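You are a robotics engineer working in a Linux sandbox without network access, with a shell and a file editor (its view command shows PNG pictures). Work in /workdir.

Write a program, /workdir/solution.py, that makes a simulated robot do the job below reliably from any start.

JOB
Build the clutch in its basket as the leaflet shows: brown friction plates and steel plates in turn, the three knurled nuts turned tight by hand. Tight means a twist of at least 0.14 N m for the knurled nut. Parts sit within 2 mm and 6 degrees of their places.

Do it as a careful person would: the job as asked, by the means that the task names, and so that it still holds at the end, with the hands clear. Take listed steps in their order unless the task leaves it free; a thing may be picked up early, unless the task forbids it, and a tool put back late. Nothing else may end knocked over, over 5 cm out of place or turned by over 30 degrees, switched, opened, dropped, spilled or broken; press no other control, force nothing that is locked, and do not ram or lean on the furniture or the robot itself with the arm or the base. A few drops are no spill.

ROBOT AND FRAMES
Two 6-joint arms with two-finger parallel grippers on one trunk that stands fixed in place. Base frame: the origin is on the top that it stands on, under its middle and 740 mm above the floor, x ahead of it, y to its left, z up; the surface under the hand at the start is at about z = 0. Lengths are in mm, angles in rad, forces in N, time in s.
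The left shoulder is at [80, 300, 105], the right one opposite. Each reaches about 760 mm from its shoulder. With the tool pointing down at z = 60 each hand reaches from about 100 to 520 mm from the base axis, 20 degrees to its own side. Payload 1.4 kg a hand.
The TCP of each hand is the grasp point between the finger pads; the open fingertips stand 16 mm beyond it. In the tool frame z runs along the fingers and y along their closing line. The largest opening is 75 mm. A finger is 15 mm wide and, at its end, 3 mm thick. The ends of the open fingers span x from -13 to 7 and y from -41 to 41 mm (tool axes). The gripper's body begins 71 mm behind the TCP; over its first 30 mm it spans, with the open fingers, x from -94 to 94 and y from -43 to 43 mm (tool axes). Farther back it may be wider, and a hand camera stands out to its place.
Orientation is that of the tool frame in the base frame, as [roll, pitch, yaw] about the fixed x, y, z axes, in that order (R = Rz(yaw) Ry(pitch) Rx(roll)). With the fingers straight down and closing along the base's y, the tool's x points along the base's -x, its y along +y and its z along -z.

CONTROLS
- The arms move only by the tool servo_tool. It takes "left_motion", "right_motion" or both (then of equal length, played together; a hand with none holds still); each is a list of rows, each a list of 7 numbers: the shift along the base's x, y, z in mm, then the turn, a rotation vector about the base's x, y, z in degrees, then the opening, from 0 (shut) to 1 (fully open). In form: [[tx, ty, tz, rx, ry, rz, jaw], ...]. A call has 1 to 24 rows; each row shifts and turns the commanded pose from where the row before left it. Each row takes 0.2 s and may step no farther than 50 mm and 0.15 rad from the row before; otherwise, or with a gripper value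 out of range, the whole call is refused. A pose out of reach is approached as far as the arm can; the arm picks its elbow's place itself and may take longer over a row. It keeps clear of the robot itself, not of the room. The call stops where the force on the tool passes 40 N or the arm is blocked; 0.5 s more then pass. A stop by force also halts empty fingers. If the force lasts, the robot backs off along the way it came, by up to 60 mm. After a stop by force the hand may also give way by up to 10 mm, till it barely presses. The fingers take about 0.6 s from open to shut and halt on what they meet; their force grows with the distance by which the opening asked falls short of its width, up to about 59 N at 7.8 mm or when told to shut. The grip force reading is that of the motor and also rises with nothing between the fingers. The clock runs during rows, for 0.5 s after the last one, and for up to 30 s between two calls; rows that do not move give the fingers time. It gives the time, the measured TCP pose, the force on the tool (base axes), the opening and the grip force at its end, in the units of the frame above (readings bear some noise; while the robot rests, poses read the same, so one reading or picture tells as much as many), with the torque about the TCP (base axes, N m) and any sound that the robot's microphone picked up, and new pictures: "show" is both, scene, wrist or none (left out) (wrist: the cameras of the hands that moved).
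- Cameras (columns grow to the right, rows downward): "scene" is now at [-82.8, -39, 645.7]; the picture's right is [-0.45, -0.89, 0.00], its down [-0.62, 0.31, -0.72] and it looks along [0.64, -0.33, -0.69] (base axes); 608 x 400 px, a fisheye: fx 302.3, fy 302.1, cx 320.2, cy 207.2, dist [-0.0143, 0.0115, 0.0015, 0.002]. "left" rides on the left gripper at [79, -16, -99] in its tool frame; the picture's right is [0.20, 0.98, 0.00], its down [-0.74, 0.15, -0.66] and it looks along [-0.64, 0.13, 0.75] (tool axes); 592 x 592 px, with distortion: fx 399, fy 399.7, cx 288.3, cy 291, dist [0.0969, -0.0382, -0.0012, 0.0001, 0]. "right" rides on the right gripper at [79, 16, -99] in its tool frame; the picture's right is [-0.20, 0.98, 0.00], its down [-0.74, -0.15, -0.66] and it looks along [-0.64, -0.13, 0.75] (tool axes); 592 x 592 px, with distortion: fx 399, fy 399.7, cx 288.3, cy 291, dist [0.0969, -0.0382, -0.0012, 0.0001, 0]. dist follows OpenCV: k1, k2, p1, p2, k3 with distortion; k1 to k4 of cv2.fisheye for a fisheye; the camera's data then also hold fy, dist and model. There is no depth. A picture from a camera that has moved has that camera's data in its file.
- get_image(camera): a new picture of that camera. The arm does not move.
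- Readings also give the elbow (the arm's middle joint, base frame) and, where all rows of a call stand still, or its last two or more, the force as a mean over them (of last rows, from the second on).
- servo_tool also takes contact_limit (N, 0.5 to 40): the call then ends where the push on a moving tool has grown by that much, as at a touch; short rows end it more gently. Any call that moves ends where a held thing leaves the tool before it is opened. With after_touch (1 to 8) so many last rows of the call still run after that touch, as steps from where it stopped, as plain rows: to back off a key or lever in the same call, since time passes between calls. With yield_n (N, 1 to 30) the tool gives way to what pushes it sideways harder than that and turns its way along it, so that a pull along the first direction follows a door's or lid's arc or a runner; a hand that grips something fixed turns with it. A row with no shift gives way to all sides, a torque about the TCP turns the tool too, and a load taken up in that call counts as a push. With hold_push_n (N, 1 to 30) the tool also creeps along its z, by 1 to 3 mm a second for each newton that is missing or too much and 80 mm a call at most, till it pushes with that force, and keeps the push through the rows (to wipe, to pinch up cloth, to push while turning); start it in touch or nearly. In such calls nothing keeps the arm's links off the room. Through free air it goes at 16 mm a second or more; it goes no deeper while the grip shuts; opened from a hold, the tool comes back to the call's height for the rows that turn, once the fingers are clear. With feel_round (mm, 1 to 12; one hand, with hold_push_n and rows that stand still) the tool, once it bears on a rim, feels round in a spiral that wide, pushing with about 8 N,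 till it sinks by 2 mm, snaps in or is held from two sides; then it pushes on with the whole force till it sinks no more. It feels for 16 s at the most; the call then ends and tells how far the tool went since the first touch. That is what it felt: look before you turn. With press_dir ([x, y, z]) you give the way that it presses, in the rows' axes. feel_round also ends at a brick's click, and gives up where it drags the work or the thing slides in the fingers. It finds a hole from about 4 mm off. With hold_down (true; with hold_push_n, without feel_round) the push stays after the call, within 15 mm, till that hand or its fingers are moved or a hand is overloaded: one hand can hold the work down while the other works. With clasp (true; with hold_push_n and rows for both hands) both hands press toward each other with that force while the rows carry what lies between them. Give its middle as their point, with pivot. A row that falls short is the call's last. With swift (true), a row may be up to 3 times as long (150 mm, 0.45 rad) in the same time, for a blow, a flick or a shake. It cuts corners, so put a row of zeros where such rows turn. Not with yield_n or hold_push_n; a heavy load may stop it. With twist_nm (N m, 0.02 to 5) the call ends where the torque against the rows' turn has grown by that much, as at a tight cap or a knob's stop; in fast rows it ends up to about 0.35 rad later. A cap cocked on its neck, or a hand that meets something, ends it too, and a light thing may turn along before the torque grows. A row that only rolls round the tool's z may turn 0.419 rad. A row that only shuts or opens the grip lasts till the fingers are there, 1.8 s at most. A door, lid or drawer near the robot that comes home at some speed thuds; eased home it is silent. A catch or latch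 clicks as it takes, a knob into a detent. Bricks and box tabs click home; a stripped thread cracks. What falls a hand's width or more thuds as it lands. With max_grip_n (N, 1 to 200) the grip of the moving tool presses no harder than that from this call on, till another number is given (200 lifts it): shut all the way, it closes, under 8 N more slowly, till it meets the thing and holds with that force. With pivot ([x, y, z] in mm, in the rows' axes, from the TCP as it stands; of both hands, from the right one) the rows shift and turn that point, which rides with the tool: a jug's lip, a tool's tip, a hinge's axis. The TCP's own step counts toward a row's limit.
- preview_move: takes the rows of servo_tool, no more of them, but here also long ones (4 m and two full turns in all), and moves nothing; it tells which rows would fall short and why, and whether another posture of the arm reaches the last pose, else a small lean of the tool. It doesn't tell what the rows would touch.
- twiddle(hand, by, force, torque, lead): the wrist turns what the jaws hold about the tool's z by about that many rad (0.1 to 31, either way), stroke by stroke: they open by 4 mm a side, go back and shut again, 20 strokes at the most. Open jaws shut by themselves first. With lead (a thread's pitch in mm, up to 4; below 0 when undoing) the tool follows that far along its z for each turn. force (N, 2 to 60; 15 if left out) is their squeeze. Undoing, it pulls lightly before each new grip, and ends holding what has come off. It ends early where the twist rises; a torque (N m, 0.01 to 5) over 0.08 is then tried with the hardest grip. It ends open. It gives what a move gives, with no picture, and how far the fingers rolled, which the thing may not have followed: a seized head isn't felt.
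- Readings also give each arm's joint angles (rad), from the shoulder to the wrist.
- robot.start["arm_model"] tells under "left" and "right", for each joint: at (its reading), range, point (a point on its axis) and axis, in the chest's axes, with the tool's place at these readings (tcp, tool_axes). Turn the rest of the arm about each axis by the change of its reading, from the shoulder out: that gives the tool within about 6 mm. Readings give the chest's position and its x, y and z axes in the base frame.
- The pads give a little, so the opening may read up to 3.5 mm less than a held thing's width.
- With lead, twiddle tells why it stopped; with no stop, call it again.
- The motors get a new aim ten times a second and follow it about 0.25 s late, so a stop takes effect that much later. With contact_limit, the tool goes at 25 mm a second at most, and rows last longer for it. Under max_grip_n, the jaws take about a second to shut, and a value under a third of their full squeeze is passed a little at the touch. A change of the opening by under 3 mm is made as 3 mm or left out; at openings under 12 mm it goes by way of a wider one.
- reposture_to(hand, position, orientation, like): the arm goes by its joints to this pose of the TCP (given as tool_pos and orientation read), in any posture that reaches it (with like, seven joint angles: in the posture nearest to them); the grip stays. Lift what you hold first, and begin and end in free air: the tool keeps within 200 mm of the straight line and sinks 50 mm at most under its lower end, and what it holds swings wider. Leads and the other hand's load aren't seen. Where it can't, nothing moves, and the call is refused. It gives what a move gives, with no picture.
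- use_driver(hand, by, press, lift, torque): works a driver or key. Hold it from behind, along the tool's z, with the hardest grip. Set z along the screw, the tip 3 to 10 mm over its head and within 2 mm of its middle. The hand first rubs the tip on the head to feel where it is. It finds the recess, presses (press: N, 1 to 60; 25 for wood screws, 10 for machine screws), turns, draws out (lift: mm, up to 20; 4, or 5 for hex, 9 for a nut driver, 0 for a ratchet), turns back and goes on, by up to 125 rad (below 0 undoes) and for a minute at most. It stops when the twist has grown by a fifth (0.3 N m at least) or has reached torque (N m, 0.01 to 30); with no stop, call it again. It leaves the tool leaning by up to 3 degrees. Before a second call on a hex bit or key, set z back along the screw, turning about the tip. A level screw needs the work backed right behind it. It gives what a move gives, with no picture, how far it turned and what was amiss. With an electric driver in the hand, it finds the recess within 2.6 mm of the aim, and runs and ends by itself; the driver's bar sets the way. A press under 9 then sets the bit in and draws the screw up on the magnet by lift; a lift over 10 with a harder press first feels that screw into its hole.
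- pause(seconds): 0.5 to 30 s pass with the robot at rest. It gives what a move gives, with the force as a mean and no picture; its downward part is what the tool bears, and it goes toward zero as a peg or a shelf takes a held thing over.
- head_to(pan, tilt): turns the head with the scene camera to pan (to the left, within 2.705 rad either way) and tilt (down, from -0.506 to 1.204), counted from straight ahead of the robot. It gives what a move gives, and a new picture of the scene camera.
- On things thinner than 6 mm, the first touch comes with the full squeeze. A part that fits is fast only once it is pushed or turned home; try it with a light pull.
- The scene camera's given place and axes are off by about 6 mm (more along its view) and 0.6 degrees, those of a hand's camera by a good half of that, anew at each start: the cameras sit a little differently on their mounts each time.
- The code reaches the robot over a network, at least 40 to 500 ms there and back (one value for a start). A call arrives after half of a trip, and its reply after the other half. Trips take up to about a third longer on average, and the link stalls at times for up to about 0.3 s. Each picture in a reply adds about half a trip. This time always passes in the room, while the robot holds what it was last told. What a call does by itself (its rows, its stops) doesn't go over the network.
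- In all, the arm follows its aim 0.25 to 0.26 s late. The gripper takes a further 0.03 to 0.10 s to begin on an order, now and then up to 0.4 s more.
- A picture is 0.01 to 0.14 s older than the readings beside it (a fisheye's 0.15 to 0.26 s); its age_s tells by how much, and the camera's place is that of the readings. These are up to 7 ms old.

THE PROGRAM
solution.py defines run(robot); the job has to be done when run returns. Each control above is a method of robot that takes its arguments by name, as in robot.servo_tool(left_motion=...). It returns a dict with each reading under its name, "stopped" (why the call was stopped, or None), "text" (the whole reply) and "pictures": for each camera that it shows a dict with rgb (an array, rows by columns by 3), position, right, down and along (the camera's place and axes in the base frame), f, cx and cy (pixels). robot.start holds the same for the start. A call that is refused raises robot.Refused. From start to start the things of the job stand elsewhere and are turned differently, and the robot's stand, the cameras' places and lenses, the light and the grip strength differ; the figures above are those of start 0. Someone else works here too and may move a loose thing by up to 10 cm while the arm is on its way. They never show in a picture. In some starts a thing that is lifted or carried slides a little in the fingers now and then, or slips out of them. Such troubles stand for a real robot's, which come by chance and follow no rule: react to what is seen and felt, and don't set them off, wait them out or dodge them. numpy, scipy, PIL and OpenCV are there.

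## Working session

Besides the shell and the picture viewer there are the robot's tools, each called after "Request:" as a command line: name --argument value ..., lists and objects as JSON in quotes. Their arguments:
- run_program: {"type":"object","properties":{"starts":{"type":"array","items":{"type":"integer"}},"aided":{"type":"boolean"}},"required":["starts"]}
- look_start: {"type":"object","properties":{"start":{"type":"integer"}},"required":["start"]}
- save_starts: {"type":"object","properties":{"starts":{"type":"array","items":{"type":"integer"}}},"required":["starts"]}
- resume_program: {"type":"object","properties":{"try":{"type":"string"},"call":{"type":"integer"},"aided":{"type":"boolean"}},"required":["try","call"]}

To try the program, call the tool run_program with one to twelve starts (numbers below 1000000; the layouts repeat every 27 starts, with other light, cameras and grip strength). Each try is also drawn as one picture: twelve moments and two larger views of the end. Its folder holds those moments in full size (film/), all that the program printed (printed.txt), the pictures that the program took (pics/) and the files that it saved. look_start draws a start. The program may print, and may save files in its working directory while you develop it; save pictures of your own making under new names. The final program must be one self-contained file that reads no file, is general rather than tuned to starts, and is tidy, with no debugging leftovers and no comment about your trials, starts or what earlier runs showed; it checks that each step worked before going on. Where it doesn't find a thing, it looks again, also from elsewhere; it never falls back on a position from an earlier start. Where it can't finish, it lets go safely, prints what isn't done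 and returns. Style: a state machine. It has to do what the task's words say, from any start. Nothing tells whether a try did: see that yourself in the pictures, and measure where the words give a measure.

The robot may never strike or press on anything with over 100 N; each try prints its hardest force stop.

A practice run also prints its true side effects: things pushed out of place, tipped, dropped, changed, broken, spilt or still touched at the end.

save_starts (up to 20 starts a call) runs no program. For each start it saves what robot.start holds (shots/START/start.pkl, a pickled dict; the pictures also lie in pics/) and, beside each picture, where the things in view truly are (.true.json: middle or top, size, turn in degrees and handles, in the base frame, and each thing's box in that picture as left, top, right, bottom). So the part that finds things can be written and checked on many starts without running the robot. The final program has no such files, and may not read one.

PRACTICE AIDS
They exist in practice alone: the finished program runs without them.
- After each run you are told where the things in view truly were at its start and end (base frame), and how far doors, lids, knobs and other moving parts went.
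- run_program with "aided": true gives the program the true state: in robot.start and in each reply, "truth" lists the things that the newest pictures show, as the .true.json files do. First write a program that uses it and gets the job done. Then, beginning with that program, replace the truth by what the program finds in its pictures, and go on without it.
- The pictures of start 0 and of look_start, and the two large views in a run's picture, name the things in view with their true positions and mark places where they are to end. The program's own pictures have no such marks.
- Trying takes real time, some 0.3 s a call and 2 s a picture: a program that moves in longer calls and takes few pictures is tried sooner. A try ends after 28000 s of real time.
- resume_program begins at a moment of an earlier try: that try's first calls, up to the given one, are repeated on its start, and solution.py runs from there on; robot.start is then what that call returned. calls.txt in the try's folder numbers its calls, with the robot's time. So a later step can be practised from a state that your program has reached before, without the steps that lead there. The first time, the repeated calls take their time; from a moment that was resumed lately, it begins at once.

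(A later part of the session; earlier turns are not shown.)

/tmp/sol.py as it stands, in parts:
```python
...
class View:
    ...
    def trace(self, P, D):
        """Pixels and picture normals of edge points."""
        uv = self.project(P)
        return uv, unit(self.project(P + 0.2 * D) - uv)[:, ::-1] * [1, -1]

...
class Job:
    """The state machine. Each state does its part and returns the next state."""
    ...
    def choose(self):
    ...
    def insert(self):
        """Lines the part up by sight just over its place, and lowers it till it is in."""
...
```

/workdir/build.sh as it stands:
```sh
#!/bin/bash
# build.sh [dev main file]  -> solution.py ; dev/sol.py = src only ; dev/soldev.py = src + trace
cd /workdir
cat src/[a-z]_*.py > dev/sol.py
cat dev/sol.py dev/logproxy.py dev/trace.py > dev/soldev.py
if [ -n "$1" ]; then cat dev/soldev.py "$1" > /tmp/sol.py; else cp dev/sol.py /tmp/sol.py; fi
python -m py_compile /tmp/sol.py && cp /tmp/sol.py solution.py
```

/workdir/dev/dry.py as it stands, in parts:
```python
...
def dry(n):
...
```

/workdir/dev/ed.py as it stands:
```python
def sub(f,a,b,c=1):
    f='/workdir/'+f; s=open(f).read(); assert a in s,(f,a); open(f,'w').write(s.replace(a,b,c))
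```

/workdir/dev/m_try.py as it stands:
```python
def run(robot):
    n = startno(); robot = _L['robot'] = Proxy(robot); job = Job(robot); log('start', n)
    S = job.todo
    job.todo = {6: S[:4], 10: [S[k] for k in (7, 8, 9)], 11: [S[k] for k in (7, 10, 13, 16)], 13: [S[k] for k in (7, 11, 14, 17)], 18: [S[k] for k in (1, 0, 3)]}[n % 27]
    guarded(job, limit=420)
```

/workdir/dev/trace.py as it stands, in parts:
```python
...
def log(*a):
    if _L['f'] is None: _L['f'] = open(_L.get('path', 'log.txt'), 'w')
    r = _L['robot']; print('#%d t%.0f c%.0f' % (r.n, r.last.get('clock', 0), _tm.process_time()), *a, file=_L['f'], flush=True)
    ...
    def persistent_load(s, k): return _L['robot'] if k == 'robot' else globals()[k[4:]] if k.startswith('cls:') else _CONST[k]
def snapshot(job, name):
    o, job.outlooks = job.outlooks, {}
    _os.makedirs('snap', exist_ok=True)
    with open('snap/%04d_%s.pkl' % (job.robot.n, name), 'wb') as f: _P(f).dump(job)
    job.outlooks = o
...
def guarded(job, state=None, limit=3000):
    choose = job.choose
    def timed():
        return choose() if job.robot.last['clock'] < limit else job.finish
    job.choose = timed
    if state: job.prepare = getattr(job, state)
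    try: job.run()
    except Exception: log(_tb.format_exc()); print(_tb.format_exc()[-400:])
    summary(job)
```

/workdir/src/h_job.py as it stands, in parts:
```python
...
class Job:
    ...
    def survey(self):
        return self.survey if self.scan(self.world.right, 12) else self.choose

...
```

Request:
run_program --starts '[6,10,11,13,18]' --aided true

```text
start 6: the program ran to its end; ended at 97 s after 31 calls; force stops 0; side effects: none; picture: runs/013_start6/film.png
truly, at the start (base frame, mm): friction plate middle [180.0, -135.0, 14.0], turned -90.0 degrees; steel clutch plate middle [180.0, -605.0, 13.0], turned -86.0 degrees; friction plate middle [180.0, -465.0, 14.0], turned -96.0 degrees; steel clutch plate middle [320.0, -135.0, 13.0], turned -78.0 degrees; friction plate middle [180.0, 5.0, 14.0], turned -102.0 degrees; steel clutch plate middle [320.0, -465.0, 13.0], turned -70.0 degrees; friction plate middle [320.0, 5.0, 14.0], turned -108.0 degrees; pressure plate middle [260.0, -676.0, 17.0], turned 139.0 degrees; release bearing middle [-12.0, -488.0, 5.0], turned 85.0 degrees; clutch spring middle [329.0, 145.0, 14.0], turned 123.0 degrees; clutch spring middle [96.0, 100.0, 14.0], turned 76.0 degrees; spring retainer middle [425.0, -135.0, 22.0], turned -90.0 degrees; clutch spring middle [475.0, -298.0, 14.0], turned 148.0 degrees; spring retainer middle [425.0, -185.0, 22.0], turned -90.0 degrees; knurled nut middle [398.0, -282.0, 7.0], turned -22.0 degrees; knurled nut middle [482.0, -429.0, 7.0], turned 78.0 degrees
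truly, at the end (base frame, mm): friction plate middle [180.0, -135.0, 14.0], turned -90.0 degrees; steel clutch plate middle [180.0, -605.0, 13.0], turned -86.0 degrees; friction plate middle [180.0, -465.0, 14.0], turned -96.0 degrees; steel clutch plate middle [320.0, -135.0, 13.0], turned -78.0 degrees; friction plate middle [180.0, 5.0, 14.0], turned -102.0 degrees; steel clutch plate middle [320.0, -465.0, 13.0], turned -70.0 degrees; friction plate middle [320.0, 5.0, 14.0], turned -108.0 degrees; pressure plate middle [260.0, -676.0, 17.0], turned 139.0 degrees; release bearing middle [-12.0, -488.0, 5.0], turned 85.0 degrees; clutch spring middle [329.0, 145.0, 14.0], turned 123.0 degrees; clutch spring middle [96.0, 100.0, 14.0], turned 76.0 degrees; clutch spring middle [475.0, -298.0, 14.0], turned 148.0 degrees; knurled nut middle [398.0, -282.0, 7.0], turned -22.0 degrees; knurled nut middle [319.0, -548.0, 7.0], turned -27.0 degrees; clutch basket middle [290.0, -300.0, 55.0], turned -90.0 degrees
', True): snapshot(job, name)
                                                                         ~~~~~~~~^^^^^^^^^^^
  File "solution.py", line 2102, in snapshot
    with open('snap/%04d_%s.pkl' % (job.robot.n, name), 'wb') as f: _P(f).dump(job)
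                                                                    ~~~~~~~~~~^^^^^
AttributeError: Can't get local object 'guarded.<locals>.timed'

calls 31 cpu 39 MB 140 todo 4

start 10: the program ran to its end; ended at 201 s after 63 calls; force stops 0; side effects: none; picture: runs/013_start10/film.png
truly, at the start (base frame, mm): friction plate middle [224.0, -288.0, 2.0], turned -67.0 degrees; steel clutch plate middle [490.0, -586.0, 1.0], turned -30.0 degrees; friction plate middle [456.0, -414.0, 14.0], turned -51.0 degrees; steel clutch plate middle [322.0, -81.0, 13.0], turned -33.0 degrees; friction plate middle [125.0, -81.0, 14.0], turned -54.0 degrees; steel clutch plate middle [555.0, -315.0, 13.0], turned -25.0 degrees; friction plate middle [223.0, 18.0, 14.0], turned -63.0 degrees; pressure plate middle [611.0, -364.0, 23.0], turned -15.0 degrees; release bearing middle [540.0, -459.0, 5.0], turned 12.0 degrees; clutch spring middle [369.0, 186.0, 14.0], turned -19.0 degrees; clutch spring middle [384.0, 95.0, 14.0], turned 138.0 degrees; clutch spring middle [495.0, -58.0, 14.0], turned -96.0 degrees; clutch basket middle [417.0, -219.0, 55.0], turned -45.0 degrees; leaflet middle [630.0, 23.0, 133.0], turned -45.0 degrees
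truly, at the end (base frame, mm): friction plate middle [224.0, -288.0, 2.0], turned -67.0 degrees; steel clutch plate middle [490.0, -586.0, 1.0], turned -30.0 degrees; friction plate middle [456.0, -414.0, 14.0], turned -51.0 degrees; steel clutch plate middle [322.0, -81.0, 13.0], turned -33.0 degrees; friction plate middle [125.0, -81.0, 14.0], turned -54.0 degrees; steel clutch plate middle [555.0, -315.0, 13.0], turned -25.0 degrees; friction plate middle [223.0, 18.0, 14.0], turned -63.0 degrees; pressure plate middle [611.0, -364.0, 23.0], turned -15.0 degrees; release bearing middle [540.0, -459.0, 5.0], turned 12.0 degrees; lifter pin middle [614.0, -570.0, 10.0], turned 51.0 degrees; clutch spring middle [369.0, 186.0, 14.0], turned -19.0 degrees; clutch spring middle [384.0, 95.0, 14.0], turned 138.0 degrees; clutch spring middle [495.0, -58.0, 14.0], turned -96.0 degrees; knurled nut middle [637.0, -173.0, 7.0], turned -63.0 degrees; knurled nut middle [537.0, -116.0, 7.0], turned 162.0 degrees; knurled nut middle [717.0, -270.0, 7.0], turned 130.0 degrees
', True): snapshot(job, name)
                                                                         ~~~~~~~~^^^^^^^^^^^
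  File "solution.py", line 2102, in snapshot
    with open('snap/%04d_%s.pkl' % (job.robot.n, name), 'wb') as f: _P(f).dump(job)
                                                                    ~~~~~~~~~~^^^^^
AttributeError: Can't get local object 'guarded.<locals>.timed'

calls 63 cpu 97 MB 139 todo 3

start 11: the program ran to its end; ended at 138 s after 48 calls; force stops 0; side effects: none; picture: runs/013_start11/film.png
truly, at the start (base frame, mm): friction plate middle [125.0, -38.0, 2.0], turned -91.0 degrees; steel clutch plate middle [180.0, -405.0, 13.0], turned -86.0 degrees; friction plate middle [180.0, -265.0, 14.0], turned -96.0 degrees; steel clutch plate middle [320.0, 65.0, 13.0], turned -78.0 degrees; friction plate middle [180.0, 205.0, 14.0], turned -102.0 degrees; steel clutch plate middle [320.0, -265.0, 13.0], turned -70.0 degrees; friction plate middle [320.0, 205.0, 14.0], turned -108.0 degrees; pressure plate middle [299.0, -370.0, 20.0], turned -87.0 degrees; release bearing middle [159.0, -162.0, 5.0], turned -21.0 degrees; lifter pin middle [384.0, -449.0, 7.0], turned -90.0 degrees; clutch spring middle [519.0, 227.0, 14.0], turned 23.0 degrees; clutch spring middle [273.0, 314.0, 14.0], turned -9.0 degrees; clutch spring middle [403.0, -130.0, 14.0], turned 94.0 degrees; knurled nut middle [440.0, -139.0, 7.0], turned 74.0 degrees; knurled nut middle [399.0, -79.0, 7.0], turned 77.0 degrees; knurled nut middle [545.0, -323.0, 7.0], turned 42.0 degrees
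truly, at the end (base frame, mm): friction plate middle [125.0, -38.0, 2.0], turned -91.0 degrees; steel clutch plate middle [180.0, -405.0, 13.0], turned -86.0 degrees; friction plate middle [180.0, -265.0, 14.0], turned -96.0 degrees; steel clutch plate middle [320.0, 65.0, 13.0], turned -78.0 degrees; friction plate middle [180.0, 205.0, 14.0], turned -102.0 degrees; steel clutch plate middle [320.0, -265.0, 13.0], turned -70.0 degrees; friction plate middle [320.0, 205.0, 14.0], turned -108.0 degrees; pressure plate middle [299.0, -370.0, 20.0], turned -87.0 degrees; release bearing middle [159.0, -162.0, 5.0], turned -21.0 degrees; lifter pin middle [384.0, -449.0, 7.0], turned -90.0 degrees; clutch spring middle [519.0, 227.0, 14.0], turned 23.0 degrees; clutch spring middle [273.0, 314.0, 14.0], turned -9.0 degrees; clutch spring middle [403.0, -130.0, 14.0], turned 94.0 degrees; knurled nut middle [399.0, -79.0, 7.0], turned 77.0 degrees; clutch basket middle [290.0, -100.0, 55.0], turned -90.0 degrees
', True): snapshot(job, name)
                                                                         ~~~~~~~~^^^^^^^^^^^
  File "solution.py", line 2102, in snapshot
    with open('snap/%04d_%s.pkl' % (job.robot.n, name), 'wb') as f: _P(f).dump(job)
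                                                                    ~~~~~~~~~~^^^^^
AttributeError: Can't get local object 'guarded.<locals>.timed'

calls 48 cpu 52 MB 139 todo 4

start 13: the program ran to its end; ended at 131 s after 44 calls; force stops 0; side effects: none; picture: runs/013_start13/film.png
truly, at the start (base frame, mm): friction plate middle [121.0, -113.0, 2.0], turned -120.0 degrees; steel clutch plate middle [180.0, -455.0, 13.0], turned -86.0 degrees; friction plate middle [180.0, -315.0, 14.0], turned -96.0 degrees; steel clutch plate middle [320.0, 15.0, 13.0], turned -78.0 degrees; friction plate middle [180.0, 155.0, 14.0], turned -102.0 degrees; steel clutch plate middle [320.0, -314.0, 13.0], turned -70.0 degrees; friction plate middle [320.0, 155.0, 14.0], turned -108.0 degrees; pressure plate middle [313.0, -414.0, 22.0], turned -80.0 degrees; release bearing middle [303.0, -556.0, 5.0], turned 106.0 degrees; lifter pin middle [412.0, -203.0, 10.0], turned -166.0 degrees; clutch spring middle [405.0, -144.0, 14.0], turned -64.0 degrees; clutch spring middle [452.0, -87.0, 14.0], turned -70.0 degrees; clutch spring middle [484.0, 124.0, 14.0], turned 139.0 degrees; knurled nut middle [468.0, -147.0, 7.0], turned -121.0 degrees; knurled nut middle [461.0, -298.0, 7.0], turned -177.0 degrees; knurled nut middle [465.0, -422.0, 7.0], turned 140.0 degrees
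truly, at the end (base frame, mm): friction plate middle [121.0, -113.0, 2.0], turned -120.0 degrees; steel clutch plate middle [180.0, -455.0, 13.0], turned -86.0 degrees; friction plate middle [180.0, -315.0, 14.0], turned -96.0 degrees; steel clutch plate middle [320.0, 15.0, 13.0], turned -78.0 degrees; friction plate middle [180.0, 155.0, 14.0], turned -102.0 degrees; steel clutch plate middle [320.0, -314.0, 13.0], turned -70.0 degrees; friction plate middle [320.0, 155.0, 14.0], turned -108.0 degrees; pressure plate middle [313.0, -414.0, 22.0], turned -80.0 degrees; clutch spring middle [405.0, -144.0, 14.0], turned -64.0 degrees; spring retainer middle [425.0, 65.0, 22.0], turned -90.0 degrees; clutch spring middle [452.0, -87.0, 14.0], turned -70.0 degrees; spring retainer middle [425.0, 15.0, 22.0], turned -90.0 degrees; clutch spring middle [484.0, 124.0, 14.0], turned 139.0 degrees; spring retainer middle [425.0, -35.0, 22.0], turned -90.0 degrees; knurled nut middle [468.0, -147.0, 7.0], turned -121.0 degrees; knurled nut middle [461.0, -298.0, 7.0], turned -177.0 degrees
', True): snapshot(job, name)
                                                                         ~~~~~~~~^^^^^^^^^^^
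  File "solution.py", line 2102, in snapshot
    with open('snap/%04d_%s.pkl' % (job.robot.n, name), 'wb') as f: _P(f).dump(job)
                                                                    ~~~~~~~~~~^^^^^
AttributeError: Can't get local object 'guarded.<locals>.timed'

calls 44 cpu 53 MB 137 todo 4

start 18: the program ran to its end; ended at 87 s after 31 calls; force stops 0; side effects: none; picture: runs/013_start18/film.png
truly, at the start (base frame, mm): friction plate middle [180.0, 15.0, 14.0], turned -90.0 degrees; steel clutch plate middle [180.0, -455.0, 13.0], turned -86.0 degrees; friction plate middle [180.0, -315.0, 14.0], turned -96.0 degrees; steel clutch plate middle [320.0, 15.0, 13.0], turned -78.0 degrees; friction plate middle [180.0, 155.0, 14.0], turned -102.0 degrees; steel clutch plate middle [320.0, -315.0, 13.0], turned -70.0 degrees; friction plate middle [320.0, 155.0, 14.0], turned -108.0 degrees; pressure plate middle [326.0, -548.0, 10.0], turned 14.0 degrees; release bearing middle [452.0, -164.0, 5.0], turned -89.0 degrees; lifter pin middle [389.0, -220.0, 10.0], turned 54.0 degrees; clutch spring middle [475.0, 68.0, 14.0], turned -145.0 degrees; clutch spring middle [460.0, 275.0, 14.0], turned -37.0 degrees; clutch spring middle [401.0, -102.0, 14.0], turned -96.0 degrees; knurled nut middle [379.0, -272.0, 7.0], turned -94.0 degrees; knurled nut middle [462.0, -337.0, 7.0], turned -76.0 degrees; knurled nut middle [367.0, -372.0, 7.0], turned 16.0 degrees
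truly, at the end (base frame, mm): friction plate middle [180.0, 15.0, 14.0], turned -90.0 degrees; steel clutch plate middle [180.0, -455.0, 13.0], turned -86.0 degrees; friction plate middle [180.0, -315.0, 14.0], turned -96.0 degrees; steel clutch plate middle [320.0, 15.0, 13.0], turned -78.0 degrees; friction plate middle [180.0, 155.0, 14.0], turned -102.0 degrees; steel clutch plate middle [320.0, -315.0, 13.0], turned -70.0 degrees; friction plate middle [320.0, 155.0, 14.0], turned -108.0 degrees; pressure plate middle [326.0, -548.0, 10.0], turned 14.0 degrees; release bearing middle [452.0, -164.0, 5.0], turned -89.0 degrees; clutch spring middle [475.0, 68.0, 14.0], turned -145.0 degrees; clutch spring middle [460.0, 275.0, 14.0], turned -37.0 degrees; clutch spring middle [401.0, -102.0, 14.0], turned -96.0 degrees; knurled nut middle [379.0, -272.0, 7.0], turned -94.0 degrees; knurled nut middle [462.0, -337.0, 7.0], turned -76.0 degrees; knurled nut middle [367.0, -372.0, 7.0], turned 16.0 degrees; small spares bin middle [603.0, -600.0, 38.0], turned -89.0 degrees
', True): snapshot(job, name)
                                                                         ~~~~~~~~^^^^^^^^^^^
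  File "solution.py", line 2102, in snapshot
    with open('snap/%04d_%s.pkl' % (job.robot.n, name), 'wb') as f: _P(f).dump(job)
                                                                    ~~~~~~~~~~^^^^^
AttributeError: Can't get local object 'guarded.<locals>.timed'

calls 31 cpu 33 MB 138 todo 3
```

```bash
cd /workdir && python - <<'E'
import sys; sys.path.insert(0,'dev')
from ed import sub
sub('dev/trace.py',"""    choose = job.choose
    def timed():
        return choose() if job.robot.last['clock'] < limit else job.finish
    job.choose = timed
    if state: job.prepare = getattr(job, state)
""","""    choose = Job.choose
    Job.choose = lambda j: choose(j) if j.robot.last['clock'] < limit else j.finish
    if state: Job.prepare = getattr(Job, state)
""")
sub('dev/trace.py',"def snapshot(job, name):","def snapshot(job, name):\n    try: _snapshot(job, name)\n    except Exception as e: log('snapshot failed', e)\ndef _snapshot(job, name):")
E
sed -i 's/limit=420/limit=520/' dev/m_try.py; ./build.sh dev/m_try.py; mkdir -p /tmp/x_start6 && cd /tmp/x_start6 && cat > /tmp/t5.py <<'E'
import sys; sys.path.insert(0,'/workdir/dev')
from dry import *
U=dict.update
class D(dict):
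    def update(s,**k): k['snap']=True; dict.update(s,**k)
S._L=D(S._L)
R=Job.run
def run(j): Job.run=R; S.guarded(j,limit=120)
Job.run=run
dry(6)
E
python /tmp/t5.py; grep -c failed /tmp/dry6.txt; ls snap | head -3; grep -v kit /workdir/runs/013_start10/log.txt | cut -c1-200
```

```text
Not done: 3 x friction plate, 2 x steel plate, 1 x pressure plate, 1 x release bearing, 1 x lifter pin, 3 x spring, 3 x spring retainer, 3 x knurled nut
calls 75 cpu 10 MB 131 todo 17
6 todo 17 calls 75 pics 32 clock 124 cpu 8
0
0042_choose.pkl
0050_insert.pkl
0058_choose.pkl
#0 t0 c1 start 10
#0 t0 c1 == prepare  
#9 t23 c12    perceive r + PP(35.3,-239.6,23.0 t1 y30)s1.3 S(30.0,-164.9,13.3 t0 y20)s1.2 F(-110.2,-163.2,16.9 t1 y55)s0.8 S(249.3,-436.1,19.6 t14 y23)s0.3 nut(187.9,-122.3,6.9 t3 y0)s1.0 bear(-82.9,-
#11 t33 c15    perceive r + S(30.0,165.0,13.5 t1 y12)s1.5 F(30.3,305.2,13.2 t0 y42)s1.0 spr(198.5,245.7,13.8 t2 y-0)s1.1 spr(169.9,57.9,13.6 t1 y-0)s1.0 nut(157.6,-12.4,6.9 t1 y0)s1.0 ret(134.2,215.0,
#13 t39 c17    perceive r + F(-108.9,304.1,13.7 t0 y52)s1.2 F(-184.6,87.4,1.0 t0 y38)s0.9 -  ~ 
#15 t47 c20    perceive r +  -  ~ pin(-109.0,-389.0,9.6 t73 y-89)s1.5
#17 t52 c23    perceive r + S(-207.1,-304.8,5.1 t0 y14)s0.6 -  ~ F(-109.7,-164.1,14.6 t0 y55)s1.1
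#19 t59 c24    perceive r + spr(251.5,320.5,13.3 t1 y-0)s1.3 -  ~ 
#21 t63 c33    perceive r +  -  ~ 
#23 t77 c37    perceive r + nut(175.5,-246.4,6.6 t1 y0)s1.3 -  ~ 
#25 t83 c39    perceive r +  -  ~ 
#27 t88 c42    perceive r +  -  ~ S(-207.1,-308.8,2.9 t0 y15)s1.1
#29 t94 c47    perceive r +  -  ~ 
#31 t101 c51    perceive r +  -  ~ 
#33 t107 c53    perceive r +  -  ~ 
#35 t112 c56    perceive r +  -  ~ 
#37 t117 c61    perceive r +  -  ~ F(-109.9,-165.4,13.1 t0 y54)s1.1
#39 t125 c68    perceive r +  -  ~ 
#41 t134 c73    perceive r +  -  ~ 
#43 t141 c77    perceive r +  -  ~ 
#45 t148 c79    perceive r +  -  ~ 
#47 t153 c82    perceive r + ret(133.9,115.0,22.0 t1 y0)s1.3 -  ~ 
#49 t158 c84    perceive r +  -  ~ 
#51 t164 c86    perceive r +  -  ~ 
#53 t168 c87    perceive r +  -  ~ 
#55 t171 c93    perceive r +  -  ~ 
#58 t186 c94    perceive r +  -  ~ 
#61 t195 c96    perceive r +  -  ~ 
#63 t200 c97    perceive r +  -  ~ 
#63 t200 c97 == choose  todo3
#63 t200 c97 Traceback (most recent call last):
  File "solution.py", line 2152, in guarded
    try: job.run()
         ~~~~~~~^^
  File "solution.py", line 1697, in run
    state = state()
  File "solution.py", line 2149, in timed
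    return choose() if job.robot.last['clock'] < limit else job.finish
           ~~~~~~^^
  File "solution.py", line 2072, in g
    c = before(*a, **k) if before else None
        ~~~~~~^^^^^^^^^
  File "solution.py", line 2082, in b
    if name in ('choose', 'tighten', 'insert') and _L.get('snap', True): snapshot(job, name)
                                                                         ~~~~~~~~^^^^^^^^^^^
  File "solution.py", line 2102, in snapshot
    with open('snap/%04d_%s.pkl' % (job.robot.n, name), 'wb') as f: _P(f).dump(job)
                                                                    ~~~~~~~~~~^^^^^
AttributeError: Can't get local object 'guarded.<locals>.timed'

#63 t200 c97 parts PP(35.7,-239.8,23.1 t1 y30)s1.4 S(30.3,-165.2,12.8 t0 y20)s1.1 F(-111.0,-166.3,12.4 t0 y55)s0.9 S(249.3,-436.1,19.6 t14 y23)s0.3 nut(188.7,-123.8,4.7 t2 y-0)s1.1 bear(-82.3,-258.0,3
```

```bash
cd /workdir && sed -i 's/self.scan(self.world.right, 12)/self.scan(self.world.right, 30)/' src/h_job.py && sed -i 's/{6: S\[:4\], 10: /{6: S[:4], 2: /' dev/m_try.py && ./build.sh dev/m_try.py
```

```text
(no output)
```

Request:
run_program --starts '[6,2,11,13]' --aided true

```text
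start 6: the program ran to its end; ended at 296 s after 131 calls; force stops 0; side effects: none; picture: runs/014_start6/film.png
truly, at the start (base frame, mm): friction plate middle [180.0, -135.0, 14.0], turned -90.0 degrees; steel clutch plate middle [180.0, -605.0, 13.0], turned -86.0 degrees; friction plate middle [180.0, -465.0, 14.0], turned -96.0 degrees; steel clutch plate middle [320.0, -135.0, 13.0], turned -78.0 degrees; friction plate middle [180.0, 5.0, 14.0], turned -102.0 degrees; steel clutch plate middle [320.0, -465.0, 13.0], turned -70.0 degrees; friction plate middle [320.0, 5.0, 14.0], turned -108.0 degrees; pressure plate middle [260.0, -676.0, 17.0], turned 139.0 degrees; release bearing middle [-12.0, -488.0, 5.0], turned 85.0 degrees; clutch spring middle [329.0, 145.0, 14.0], turned 123.0 degrees; clutch spring middle [96.0, 100.0, 14.0], turned 76.0 degrees; spring retainer middle [425.0, -135.0, 22.0], turned -90.0 degrees; clutch spring middle [475.0, -298.0, 14.0], turned 148.0 degrees; spring retainer middle [425.0, -185.0, 22.0], turned -90.0 degrees; knurled nut middle [398.0, -282.0, 7.0], turned -22.0 degrees; knurled nut middle [482.0, -429.0, 7.0], turned 78.0 degrees
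truly, at the end (base frame, mm): friction plate middle [291.0, -301.0, 49.0], turned -150.0 degrees; steel clutch plate middle [290.0, -300.0, 47.0], turned -30.0 degrees; friction plate middle [290.0, -299.0, 44.0], turned -90.0 degrees; steel clutch plate middle [290.0, -300.0, 52.0], turned -90.0 degrees; friction plate middle [290.0, -299.0, 38.0], turned -150.0 degrees; steel clutch plate middle [320.0, -465.0, 13.0], turned -70.0 degrees; friction plate middle [290.0, -299.0, 41.0], turned -150.0 degrees; pressure plate middle [260.0, -676.0, 17.0], turned 139.0 degrees; lifter pin middle [490.0, -618.0, 10.0], turned -103.0 degrees; clutch spring middle [329.0, 145.0, 14.0], turned 123.0 degrees; clutch spring middle [96.0, 100.0, 14.0], turned 76.0 degrees; spring retainer middle [425.0, -135.0, 22.0], turned -90.0 degrees; clutch spring middle [475.0, -298.0, 14.0], turned 148.0 degrees; spring retainer middle [425.0, -185.0, 22.0], turned -90.0 degrees; knurled nut middle [398.0, -282.0, 7.0], turned -22.0 degrees; knurled nut middle [482.0, -429.0, 7.0], turned 78.0 degrees
Trouble: the friction plate is not in the fingers as it should be
Trouble: the friction plate is not in the fingers as it should be
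calls 131 cpu 85 MB 153 todo 0

start 2: the program ran to its end; ended at 170 s after 75 calls; force stops 0; side effects: none; picture: runs/014_start2/film.png
truly, at the start (base frame, mm): friction plate middle [180.0, 65.0, 14.0], turned -90.0 degrees; steel clutch plate middle [180.0, -405.0, 13.0], turned -86.0 degrees; friction plate middle [180.0, -265.0, 14.0], turned -96.0 degrees; steel clutch plate middle [320.0, 65.0, 13.0], turned -78.0 degrees; friction plate middle [180.0, 205.0, 14.0], turned -102.0 degrees; steel clutch plate middle [320.0, -265.0, 13.0], turned -70.0 degrees; friction plate middle [320.0, 205.0, 14.0], turned -108.0 degrees; pressure plate middle [221.0, -426.0, 22.0], turned -41.0 degrees; release bearing middle [449.0, -45.0, 5.0], turned -148.0 degrees; clutch spring middle [543.0, 208.0, 14.0], turned 87.0 degrees; spring retainer middle [425.0, 115.0, 22.0], turned -90.0 degrees; clutch spring middle [498.0, 218.0, 14.0], turned 88.0 degrees; spring retainer middle [425.0, 65.0, 22.0], turned -90.0 degrees; clutch spring middle [422.0, -110.0, 14.0], turned 30.0 degrees; spring retainer middle [425.0, 15.0, 22.0], turned -90.0 degrees; knurled nut middle [463.0, -142.0, 7.0], turned 54.0 degrees
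truly, at the end (base frame, mm): friction plate middle [180.0, 65.0, 14.0], turned -90.0 degrees; steel clutch plate middle [180.0, -405.0, 13.0], turned -86.0 degrees; friction plate middle [180.0, -265.0, 14.0], turned -96.0 degrees; steel clutch plate middle [320.0, 65.0, 13.0], turned -78.0 degrees; friction plate middle [180.0, 205.0, 14.0], turned -102.0 degrees; steel clutch plate middle [320.0, -265.0, 13.0], turned -70.0 degrees; friction plate middle [320.0, 205.0, 14.0], turned -108.0 degrees; pressure plate middle [289.0, -100.0, 65.0], turned 30.0 degrees; release bearing middle [289.0, -100.0, 75.0], turned 161.0 degrees; lifter pin middle [289.0, -100.0, 81.0], turned 118.0 degrees; clutch spring middle [543.0, 208.0, 14.0], turned 87.0 degrees; spring retainer middle [425.0, 115.0, 22.0], turned -90.0 degrees; clutch spring middle [498.0, 218.0, 14.0], turned 88.0 degrees; spring retainer middle [425.0, 65.0, 22.0], turned -90.0 degrees; clutch spring middle [422.0, -110.0, 14.0], turned 30.0 degrees; spring retainer middle [425.0, 15.0, 22.0], turned -90.0 degrees
calls 75 cpu 51 MB 141 todo 0

start 11: the program ran to its end; ended at 258 s after 83 calls; force stops 0; side effects: none; picture: runs/014_start11/film.png
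truly, at the start (base frame, mm): friction plate middle [125.0, -38.0, 2.0], turned -91.0 degrees; steel clutch plate middle [180.0, -405.0, 13.0], turned -86.0 degrees; friction plate middle [180.0, -265.0, 14.0], turned -96.0 degrees; steel clutch plate middle [320.0, 65.0, 13.0], turned -78.0 degrees; friction plate middle [180.0, 205.0, 14.0], turned -102.0 degrees; steel clutch plate middle [320.0, -265.0, 13.0], turned -70.0 degrees; friction plate middle [320.0, 205.0, 14.0], turned -108.0 degrees; pressure plate middle [299.0, -370.0, 20.0], turned -87.0 degrees; release bearing middle [159.0, -162.0, 5.0], turned -21.0 degrees; lifter pin middle [384.0, -449.0, 7.0], turned -90.0 degrees; clutch spring middle [519.0, 227.0, 14.0], turned 23.0 degrees; clutch spring middle [273.0, 314.0, 14.0], turned -9.0 degrees; clutch spring middle [403.0, -130.0, 14.0], turned 94.0 degrees; knurled nut middle [440.0, -139.0, 7.0], turned 74.0 degrees; knurled nut middle [399.0, -79.0, 7.0], turned 77.0 degrees; knurled nut middle [545.0, -323.0, 7.0], turned 42.0 degrees
truly, at the end (base frame, mm): friction plate middle [125.0, -38.0, 2.0], turned -91.0 degrees; steel clutch plate middle [180.0, -405.0, 13.0], turned -86.0 degrees; friction plate middle [180.0, -265.0, 14.0], turned -96.0 degrees; steel clutch plate middle [320.0, 65.0, 13.0], turned -78.0 degrees; friction plate middle [180.0, 205.0, 14.0], turned -102.0 degrees; steel clutch plate middle [320.0, -265.0, 13.0], turned -70.0 degrees; friction plate middle [320.0, 205.0, 14.0], turned -108.0 degrees; pressure plate middle [299.0, -370.0, 20.0], turned -87.0 degrees; release bearing middle [159.0, -162.0, 5.0], turned -21.0 degrees; lifter pin middle [384.0, -449.0, 7.0], turned -90.0 degrees; clutch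 spring middle [519.0, 227.0, 14.0], turned 23.0 degrees; clutch spring middle [273.0, 314.0, 14.0], turned -9.0 degrees; clutch spring middle [403.0, -130.0, 14.0], turned 94.0 degrees; knurled nut middle [440.0, -139.0, 7.0], turned 74.0 degrees; knurled nut middle [399.0, -79.0, 7.0], turned 77.0 degrees; knurled nut middle [545.0, -323.0, 7.0], turned 42.0 degrees
Trouble: there is no way to take the spring retainer
Trouble: there is no way to take the spring retainer
Trouble: there is no way to take the spring retainer
Trouble: there is no way to take the spring retainer
Trouble: there is no way to take the spring retainer
Trouble: there is no way to take the spring retainer
Trouble: there is no way to take the spring retainer
Trouble: there is no way to take the spring retainer
Trouble: there is no way to take the spring retainer
Trouble: there is no way to take the spring retainer
Trouble: there is no way to take the spring retainer
Trouble: there is no way to take the spring retainer
Not done: 1 x pressure plate, 1 x spring, 1 x spring retainer, 1 x knurled nut
calls 83 cpu 126 MB 144 todo 4

start 13: the program ran to its end; ended at 376 s after 170 calls; force stops 0; side effects: none; picture: runs/014_start13/film.png
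truly, at the start (base frame, mm): friction plate middle [121.0, -113.0, 2.0], turned -120.0 degrees; steel clutch plate middle [180.0, -455.0, 13.0], turned -86.0 degrees; friction plate middle [180.0, -315.0, 14.0], turned -96.0 degrees; steel clutch plate middle [320.0, 15.0, 13.0], turned -78.0 degrees; friction plate middle [180.0, 155.0, 14.0], turned -102.0 degrees; steel clutch plate middle [320.0, -314.0, 13.0], turned -70.0 degrees; friction plate middle [320.0, 155.0, 14.0], turned -108.0 degrees; pressure plate middle [313.0, -414.0, 22.0], turned -80.0 degrees; release bearing middle [303.0, -556.0, 5.0], turned 106.0 degrees; lifter pin middle [412.0, -203.0, 10.0], turned -166.0 degrees; clutch spring middle [405.0, -144.0, 14.0], turned -64.0 degrees; clutch spring middle [452.0, -87.0, 14.0], turned -70.0 degrees; clutch spring middle [484.0, 124.0, 14.0], turned 139.0 degrees; knurled nut middle [468.0, -147.0, 7.0], turned -121.0 degrees; knurled nut middle [461.0, -298.0, 7.0], turned -177.0 degrees; knurled nut middle [465.0, -422.0, 7.0], turned 140.0 degrees
truly, at the end (base frame, mm): friction plate middle [121.0, -113.0, 2.0], turned -120.0 degrees; steel clutch plate middle [180.0, -455.0, 13.0], turned -86.0 degrees; friction plate middle [180.0, -315.0, 14.0], turned -96.0 degrees; steel clutch plate middle [320.0, 15.0, 13.0], turned -78.0 degrees; friction plate middle [180.0, 155.0, 14.0], turned -102.0 degrees; steel clutch plate middle [320.0, -314.0, 13.0], turned -70.0 degrees; friction plate middle [320.0, 155.0, 14.0], turned -108.0 degrees; pressure plate middle [291.0, -150.0, 65.0], turned -91.0 degrees; release bearing middle [303.0, -556.0, 5.0], turned 106.0 degrees; lifter pin middle [412.0, -203.0, 10.0], turned -166.0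 degrees; clutch spring middle [278.0, -126.0, 75.0], turned -23.0 degrees; spring retainer middle [425.0, 65.0, 22.0], turned -90.0 degrees; clutch spring middle [452.0, -87.0, 14.0], turned -70.0 degrees; spring retainer middle [425.0, 15.0, 22.0], turned -90.0 degrees; clutch spring middle [484.0, 124.0, 14.0], turned 139.0 degrees; spring retainer middle [278.0, -127.0, 91.0], turned -91.0 degrees
Trouble: the spring does not go into its place
Trouble: the right arm cannot reach that far
calls 170 cpu 59 MB 143 todo 0
```

```bash
cd /workdir; cat > dev/lg.sh <<'E'
#!/bin/bash
# lg.sh run [from call] [to call]
awk -v a=${2:-0} -v b=${3:-99999} '/^#/{n=substr($1,2)+0} n>=a&&n<=b' /workdir/runs/$1/log.txt | grep -v " kit " | sed -E 's/^#([0-9]+) t[0-9]+ c[0-9]+ +/\1 /; s/ +/ /g' | grep -v "perceive . + - ~ $" | cut -c1-${W:-210}
E
chmod +x dev/lg.sh; dev/lg.sh 014_start6 20
```

```text
21 perceive r + ret(134.7,164.8,22.0 t1 y0)s1.4 ret(134.8,114.9,22.2 t1 y-0)s1.5 - ~ nut(193.4,-128.9,7.2 t3 y0)s1.0
23 == choose todo4
23 == inspect F(-110.0,305.0,13.7 t0 y48)s1.4TRUE(-110.0,305.0,14.0 t0 y-102 z[12.0, 15.0]) 
23 plan F(-110.0,305.0,13.7 t0 y48)s1.4 r cost 2.4 slant 0 w69 held [ 0.5 0. 14.9] q [1.18 0.41 1.69 1. 1.54 0.18] -> seat (0.0,0.0,60.5 t0 y0)
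25 perceive r + spr(34.9,440.3,12.2 t28 y73)s1.2 - spr(39.5,444.3,14.2 t0 y-0)s1.2 ~ 
25 == grasp F(-110.0,305.0,13.8 t0 y48)s2.1TRUE(-110.0,305.0,14.0 t0 y-102 z[12.0, 15.0]) 
29 grip 75 -> 71.4 tool (-110.3,306.1,28.6 t180 y-122)
31 weigh True 0.67 [-0.3 -0.2 -0.3|0.7 -0.3 0.5] part (-109.1,304.5,53.2 t0 y48) w71.4 F [-0.5 0.1 -1.2] TRUE(-109.0,304.0,53.0 t0 y-102 z[51.0, 55.0])
31 == carry 
32 == insert 
33 weigh True 0.65 [-0.0 0.0 0.0|-0.1 -0.0 0.0] part (1.9,-1.8,114.9 t0 y-0) w71.4 F [1.1 0.7 0.1] TRUE(2.0,-2.0,115.0 t0 y-150 z[113.0, 116.0])
35 weigh True 0.68 [-0.0 -0.0 0.1|-0.0 0.0 0.0] part (0.4,0.7,68.0 t0 y-0) w71.4 F [-0.1 -1. 1.5] TRUE(0.0,1.0,68.0 t0 y-150 z[66.0, 70.0])
37 !! TROUBLE the friction plate is not in the fingers as it should be
37 == recover 
42 perceive r + PP(-29.1,-380.5,13.6 t7 y109)s0.8 - ~ 
44 == choose todo4
44 == inspect F(30.1,304.9,13.6 t0 y42)s0.7TRUE(30.0,305.0,14.0 t0 y-108 z[12.0, 15.0]) 
46 plan F(30.0,305.0,13.8 t0 y42)s2.1 r cost 3.3 slant 0 w69 held [ 0.5 0. 14.9] q [ 0.87 0.69 1.26 1.16 1.54 -0.02] -> seat (0.0,0.0,60.5 t0 y0)
48 == grasp F(30.0,305.0,13.8 t0 y42)s2.1TRUE(30.0,305.0,14.0 t0 y-108 z[12.0, 15.0]) 
51 grip 75 -> 71.0 tool (29.5,305.4,27.6 t180 y-128)
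53 weigh True 0.68 [-0.0 -0.1 0.2|0.0 -0.0 0.2] part (28.1,303.7,55.3 t0 y42) w71.0 F [ 0.7 0.1 -1.7] TRUE(28.0,304.0,55.0 t0 y-108 z[53.0, 57.0])
53 == carry 
54 == insert 
55 weigh True 0.65 [-0.0 0.0 0.0|-0.0 -0.1 0.0] part (-0.3,0.3,114.4 t0 y0) w71.0 F [ 1.7 -0.1 0.3] TRUE(0.0,0.0,114.0 t0 y-150 z[112.0, 116.0])
57 weigh True 0.68 [-0.0 -0.0 0.1|0.1 0.0 0.1] part (-0.0,-0.4,68.0 t0 y0) w71.0 F [0.2 0.8 0.3] TRUE(0.0,0.0,68.0 t0 y-150 z[66.0, 70.0])
59 !! TROUBLE the friction plate is not in the fingers as it should be
59 == recover 
68 perceive r + - S(30.4,-165.5,12.3 t0 y20)s1.3 ~ 
68 == choose todo4
68 == inspect F(-109.6,-165.4,13.2 t0 y54)s1.4TRUE(-110.0,-165.0,14.0 t0 y-96 z[12.0, 15.0]) 
68 plan F(-109.6,-165.4,13.2 t0 y54)s1.4 r cost 2.3 slant 0 w69 held [ 0.5 0. 12. ] q [-0.82 -0.07 2.29 0.89 1.58 -0.71] -> seat (0.0,0.0,63.5 t0 y0)
70 == grasp F(-110.2,-164.9,14.4 t0 y54)s2.1TRUE(-110.0,-165.0,14.0 t0 y-96 z[12.0, 15.0]) 
72 grip 75 -> 69.2 tool (-108.7,-166.8,25.2 t180 y174)
74 weigh True 0.67 [-1.3 0.1 0.1|-0.6 0.7 0.3] part (-111.2,-166.9,57.2 t1 y-6) w69.2 F [ 0.4 -0.8 -0.2] TRUE(-111.0,-167.0,56.0 t1 y-96 z[53.0, 59.0])
74 == carry 
75 == insert 
76 weigh True 0.65 [-0.1 -0.0 0.2|-0.0 -0.0 0.0] part (0.0,-1.9,115.5 t0 y-0) w69.6 F [-1. -1.1 -1.7] TRUE(0.0,-2.0,115.0 t0 y-90 z[113.0, 117.0])
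78 weigh True 0.67 [-0.1 -0.0 0.2|0.0 0.0 -0.0] part (0.4,-1.5,68.8 t0 y0) w69.6 F [-0.2 -0.3 0. ] TRUE(0.0,-1.0,69.0 t0 y-90 z[67.0, 71.0])
80 weigh True 0.67 [-0.1 0.0 0.1|0.0 0.3 -0.0] part (0.5,0.0,62.4 t0 y0) w69.6 F [-0.4 0. 0.7] TRUE(0.0,0.0,62.0 t1 y-90 z[60.0, 65.0])
81 grip 61 -> 59.6 tool (1.0,1.1,73.8 t179 y-180)
82 == check 
83 seated F 0.64 n478 (0.1,0.8,44.1 t0 y0) off [0.1 0.8 6.1|0.0 0.0 0.3] TRUE(0.0,1.0,38.0 t0 y-150 z[36.0, 39.0])
83 == choose todo3
83 == inspect S(-109.6,-306.5,12.0 t0 y4)s0.6TRUE(-110.0,-305.0,13.0 t0 y-86 z[12.0, 14.0]) 
85 perceive r + S(-109.9,-305.2,12.6 t0 y4)s2.2 - S(-109.6,-306.5,12.0 t0 y4)s0.6 ~ 
85 == choose todo3
85 == inspect S(-109.9,-305.2,12.6 t0 y4)s2.2TRUE(-110.0,-305.0,13.0 t0 y-86 z[12.0, 14.0]) 
85 plan S(-109.9,-305.2,12.6 t0 y4)s2.2 r cost 1.8 slant 0 w16 held [ 0.5 -43. 15.3] q [-1.07 0.39 1.73 0.99 1.59 -0.08] -> seat (0.0,0.0,60.0 t0 y0)
87 == grasp S(-110.0,-305.2,12.9 t0 y4)s1.9TRUE(-110.0,-305.0,13.0 t0 y-86 z[12.0, 14.0]) 
89 grip 0 -> 14.8 tool (-74.3,-282.2,27.4 t180 y124)
91 weigh True 0.47 [-0.1 -0.2 -0.2|0.4 0.4 0.1] part (-110.9,-304.1,53.6 t1 y-56) w14.8 F [ 0.4 0.5 -2. ] TRUE(-111.0,-304.0,53.0 t0 y-86 z[52.0, 55.0])
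91 == carry 
92 == insert 
93 weigh True 0.62 [-0.3 -0.4 0.6|0.1 -0.1 -0.1] part (0.9,1.1,117.7 t0 y0) w14.8 F [1.6 0.3 0.7] TRUE(0.0,2.0,118.0 t0 y-30 z[117.0, 120.0])
95 weigh True 0.59 [0.2 0.2 -0.3|-0.2 0.0 -0.0] part (-1.0,1.1,67.9 t1 y0) w14.8 F [ 0.6 -0.3 0.6] TRUE(-1.0,1.0,68.0 t1 y-30 z[67.0, 70.0])
97 weigh True 0.60 [0.2 0.3 -0.3|-0.1 0.2 0.1] part (-0.4,1.1,60.1 t0 y0) w14.8 F [0.6 0.3 0.5] TRUE(-1.0,1.0,60.0 t0 y-30 z[59.0, 62.0])
98 grip 25 -> 24.8 tool (0.0,43.9,73.6 t179 y-180)
99 == check 
100 seated S 0.70 n195 (0.6,0.5,46.8 t0 y0) off [0.6 0.5 6.3|-0.0 0.5 0.5] TRUE(0.0,0.0,47.0 t0 y-30 z[46.0, 48.0])
100 == choose todo2
100 == inspect F(-109.5,165.0,13.5 t0 y0)s1.3TRUE(-110.0,165.0,14.0 t0 y-90 z[12.0, 15.0]) 
100 plan F(-109.5,165.0,13.5 t0 y0)s1.3 r cost 1.7 slant 0 w69 held [ 0.5 0. 14.9] q [ 0.96 -0.04 2.25 0.9 1.54 -0.07] -> seat (0.0,0.0,60.5 t0 y0)
102 == grasp F(-110.0,164.9,13.8 t0 y0)s2.1TRUE(-110.0,165.0,14.0 t0 y-90 z[12.0, 15.0]) 
104 grip 75 -> 71.0 tool (-108.7,165.0,28.1 t179 y-120)
106 weigh True 0.67 [-0.1 0.1 -0.2|-0.8 0.3 0.1] part (-109.1,164.4,58.4 t1 y60) w71.0 F [-1.3 -0.9 -0.3] TRUE(-109.0,164.0,58.0 t1 y-90 z[56.0, 60.0])
106 == carry 
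107 == insert 
108 weigh True 0.66 [-0.1 -0.0 0.1|-0.0 0.1 0.0] part (-2.2,-0.5,115.7 t0 y0) w71.4 F [-0.8 -0.3 -1.3] TRUE(-2.0,0.0,115.0 t0 y-150 z[113.0, 117.0])
110 weigh True 0.67 [-0.0 -0.0 0.0|0.1 0.2 0.0] part (-0.1,-0.8,68.7 t0 y0) w71.4 F [ 0.4 0. -0.1] TRUE(0.0,-1.0,69.0 t0 y-150 z[67.0, 71.0])
112 weigh True 0.66 [-0.0 0.0 0.1|-0.0 0.1 0.0] part (0.3,-0.8,59.3 t0 y0) w71.4 F [ 0.3 -0.6 0.8] TRUE(0.0,-1.0,59.0 t0 y-150 z[57.0, 61.0])
113 grip 61 -> 61.4 tool (0.8,0.6,73.8 t179 y-180)
114 == check 
115 seated F 0.62 n550 (0.5,-0.7,49.3 t0 y0) off [0.5 -0.7 6.3|0.1 -0.0 0.1] TRUE(0.0,1.0,44.0 t0 y-90 z[42.0, 46.0])
115 == choose todo1
115 == inspect S(30.0,164.9,12.9 t0 y12)s1.4TRUE(30.0,165.0,13.0 t0 y-78 z[12.0, 14.0]) 
115 plan S(30.0,164.9,12.9 t0 y12)s1.4 r cost 1.8 slant 0 w16 held [ 0.5 43. 15.3] q [0.4 0.3 1.87 0.96 1.55 0.2 ] -> seat (0.0,0.0,60.0 t0 y0)
117 == grasp S(30.1,165.1,13.0 t0 y12)s2.0TRUE(30.0,165.0,13.0 t0 y-78 z[12.0, 14.0]) 
119 grip 0 -> 14.8 tool (41.0,122.9,28.3 t180 y-168)
121 weigh True 0.54 [-0.5 0.2 0.0|-0.2 0.1 0.0] part (29.7,164.8,53.1 t0 y12) w14.8 F [ 0.1 1.3 -1.6] TRUE(29.0,164.0,53.0 t0 y-78 z[52.0, 54.0])
121 == carry 
122 == insert 
123 weigh True 0.60 [0.1 -0.2 -0.1|-0.2 0.2 -0.0] part (0.1,0.7,115.7 t1 y-0) w14.8 F [-2.1 0. -0.8] TRUE(0.0,0.0,116.0 t0 y-90 z[114.0, 117.0])
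125 weigh True 0.58 [0.2 -0.0 -0.1|0.0 0.0 0.1] part (0.3,-0.1,67.6 t0 y-0) w14.8 F [ 0.6 -0.2 1.1] TRUE(0.0,0.0,68.0 t0 y-90 z[67.0, 69.0])
127 weigh True 0.59 [0.1 0.0 -0.2|0.3 0.1 -0.1] part (0.4,-0.2,58.6 t0 y0) w14.8 F [0.7 0.1 1.4] TRUE(0.0,0.0,59.0 t0 y-90 z[57.0, 60.0])
128 grip 25 -> 24.8 tool (2.4,-43.6,74.0 t179 y-180)
129 == check 
130 seated S 0.69 n292 (0.5,-0.3,51.8 t0 y0) off [0.5 -0.3 6.3|-0.0 0.3 0.0] TRUE(0.0,0.0,47.0 t0 y-30 z[46.0, 48.0])
130 == choose todo0
130 == finish 
131 parts spr(187.0,0.8,13.8 t1 y0)s1.3 nut(109.2,17.5,7.1 t1 y0)s1.6 nut(29.6,-248.5,6.2 t2 y0)s1.8 nut(192.9,-129.2,6.7 t4 y0)s1.0 pin(200.2,-318.7,10.0 t0 y0)s1.3 ret(134.8,214.8,22.1 t1 y0)s1.6 S(0.5,-0.3,5
```

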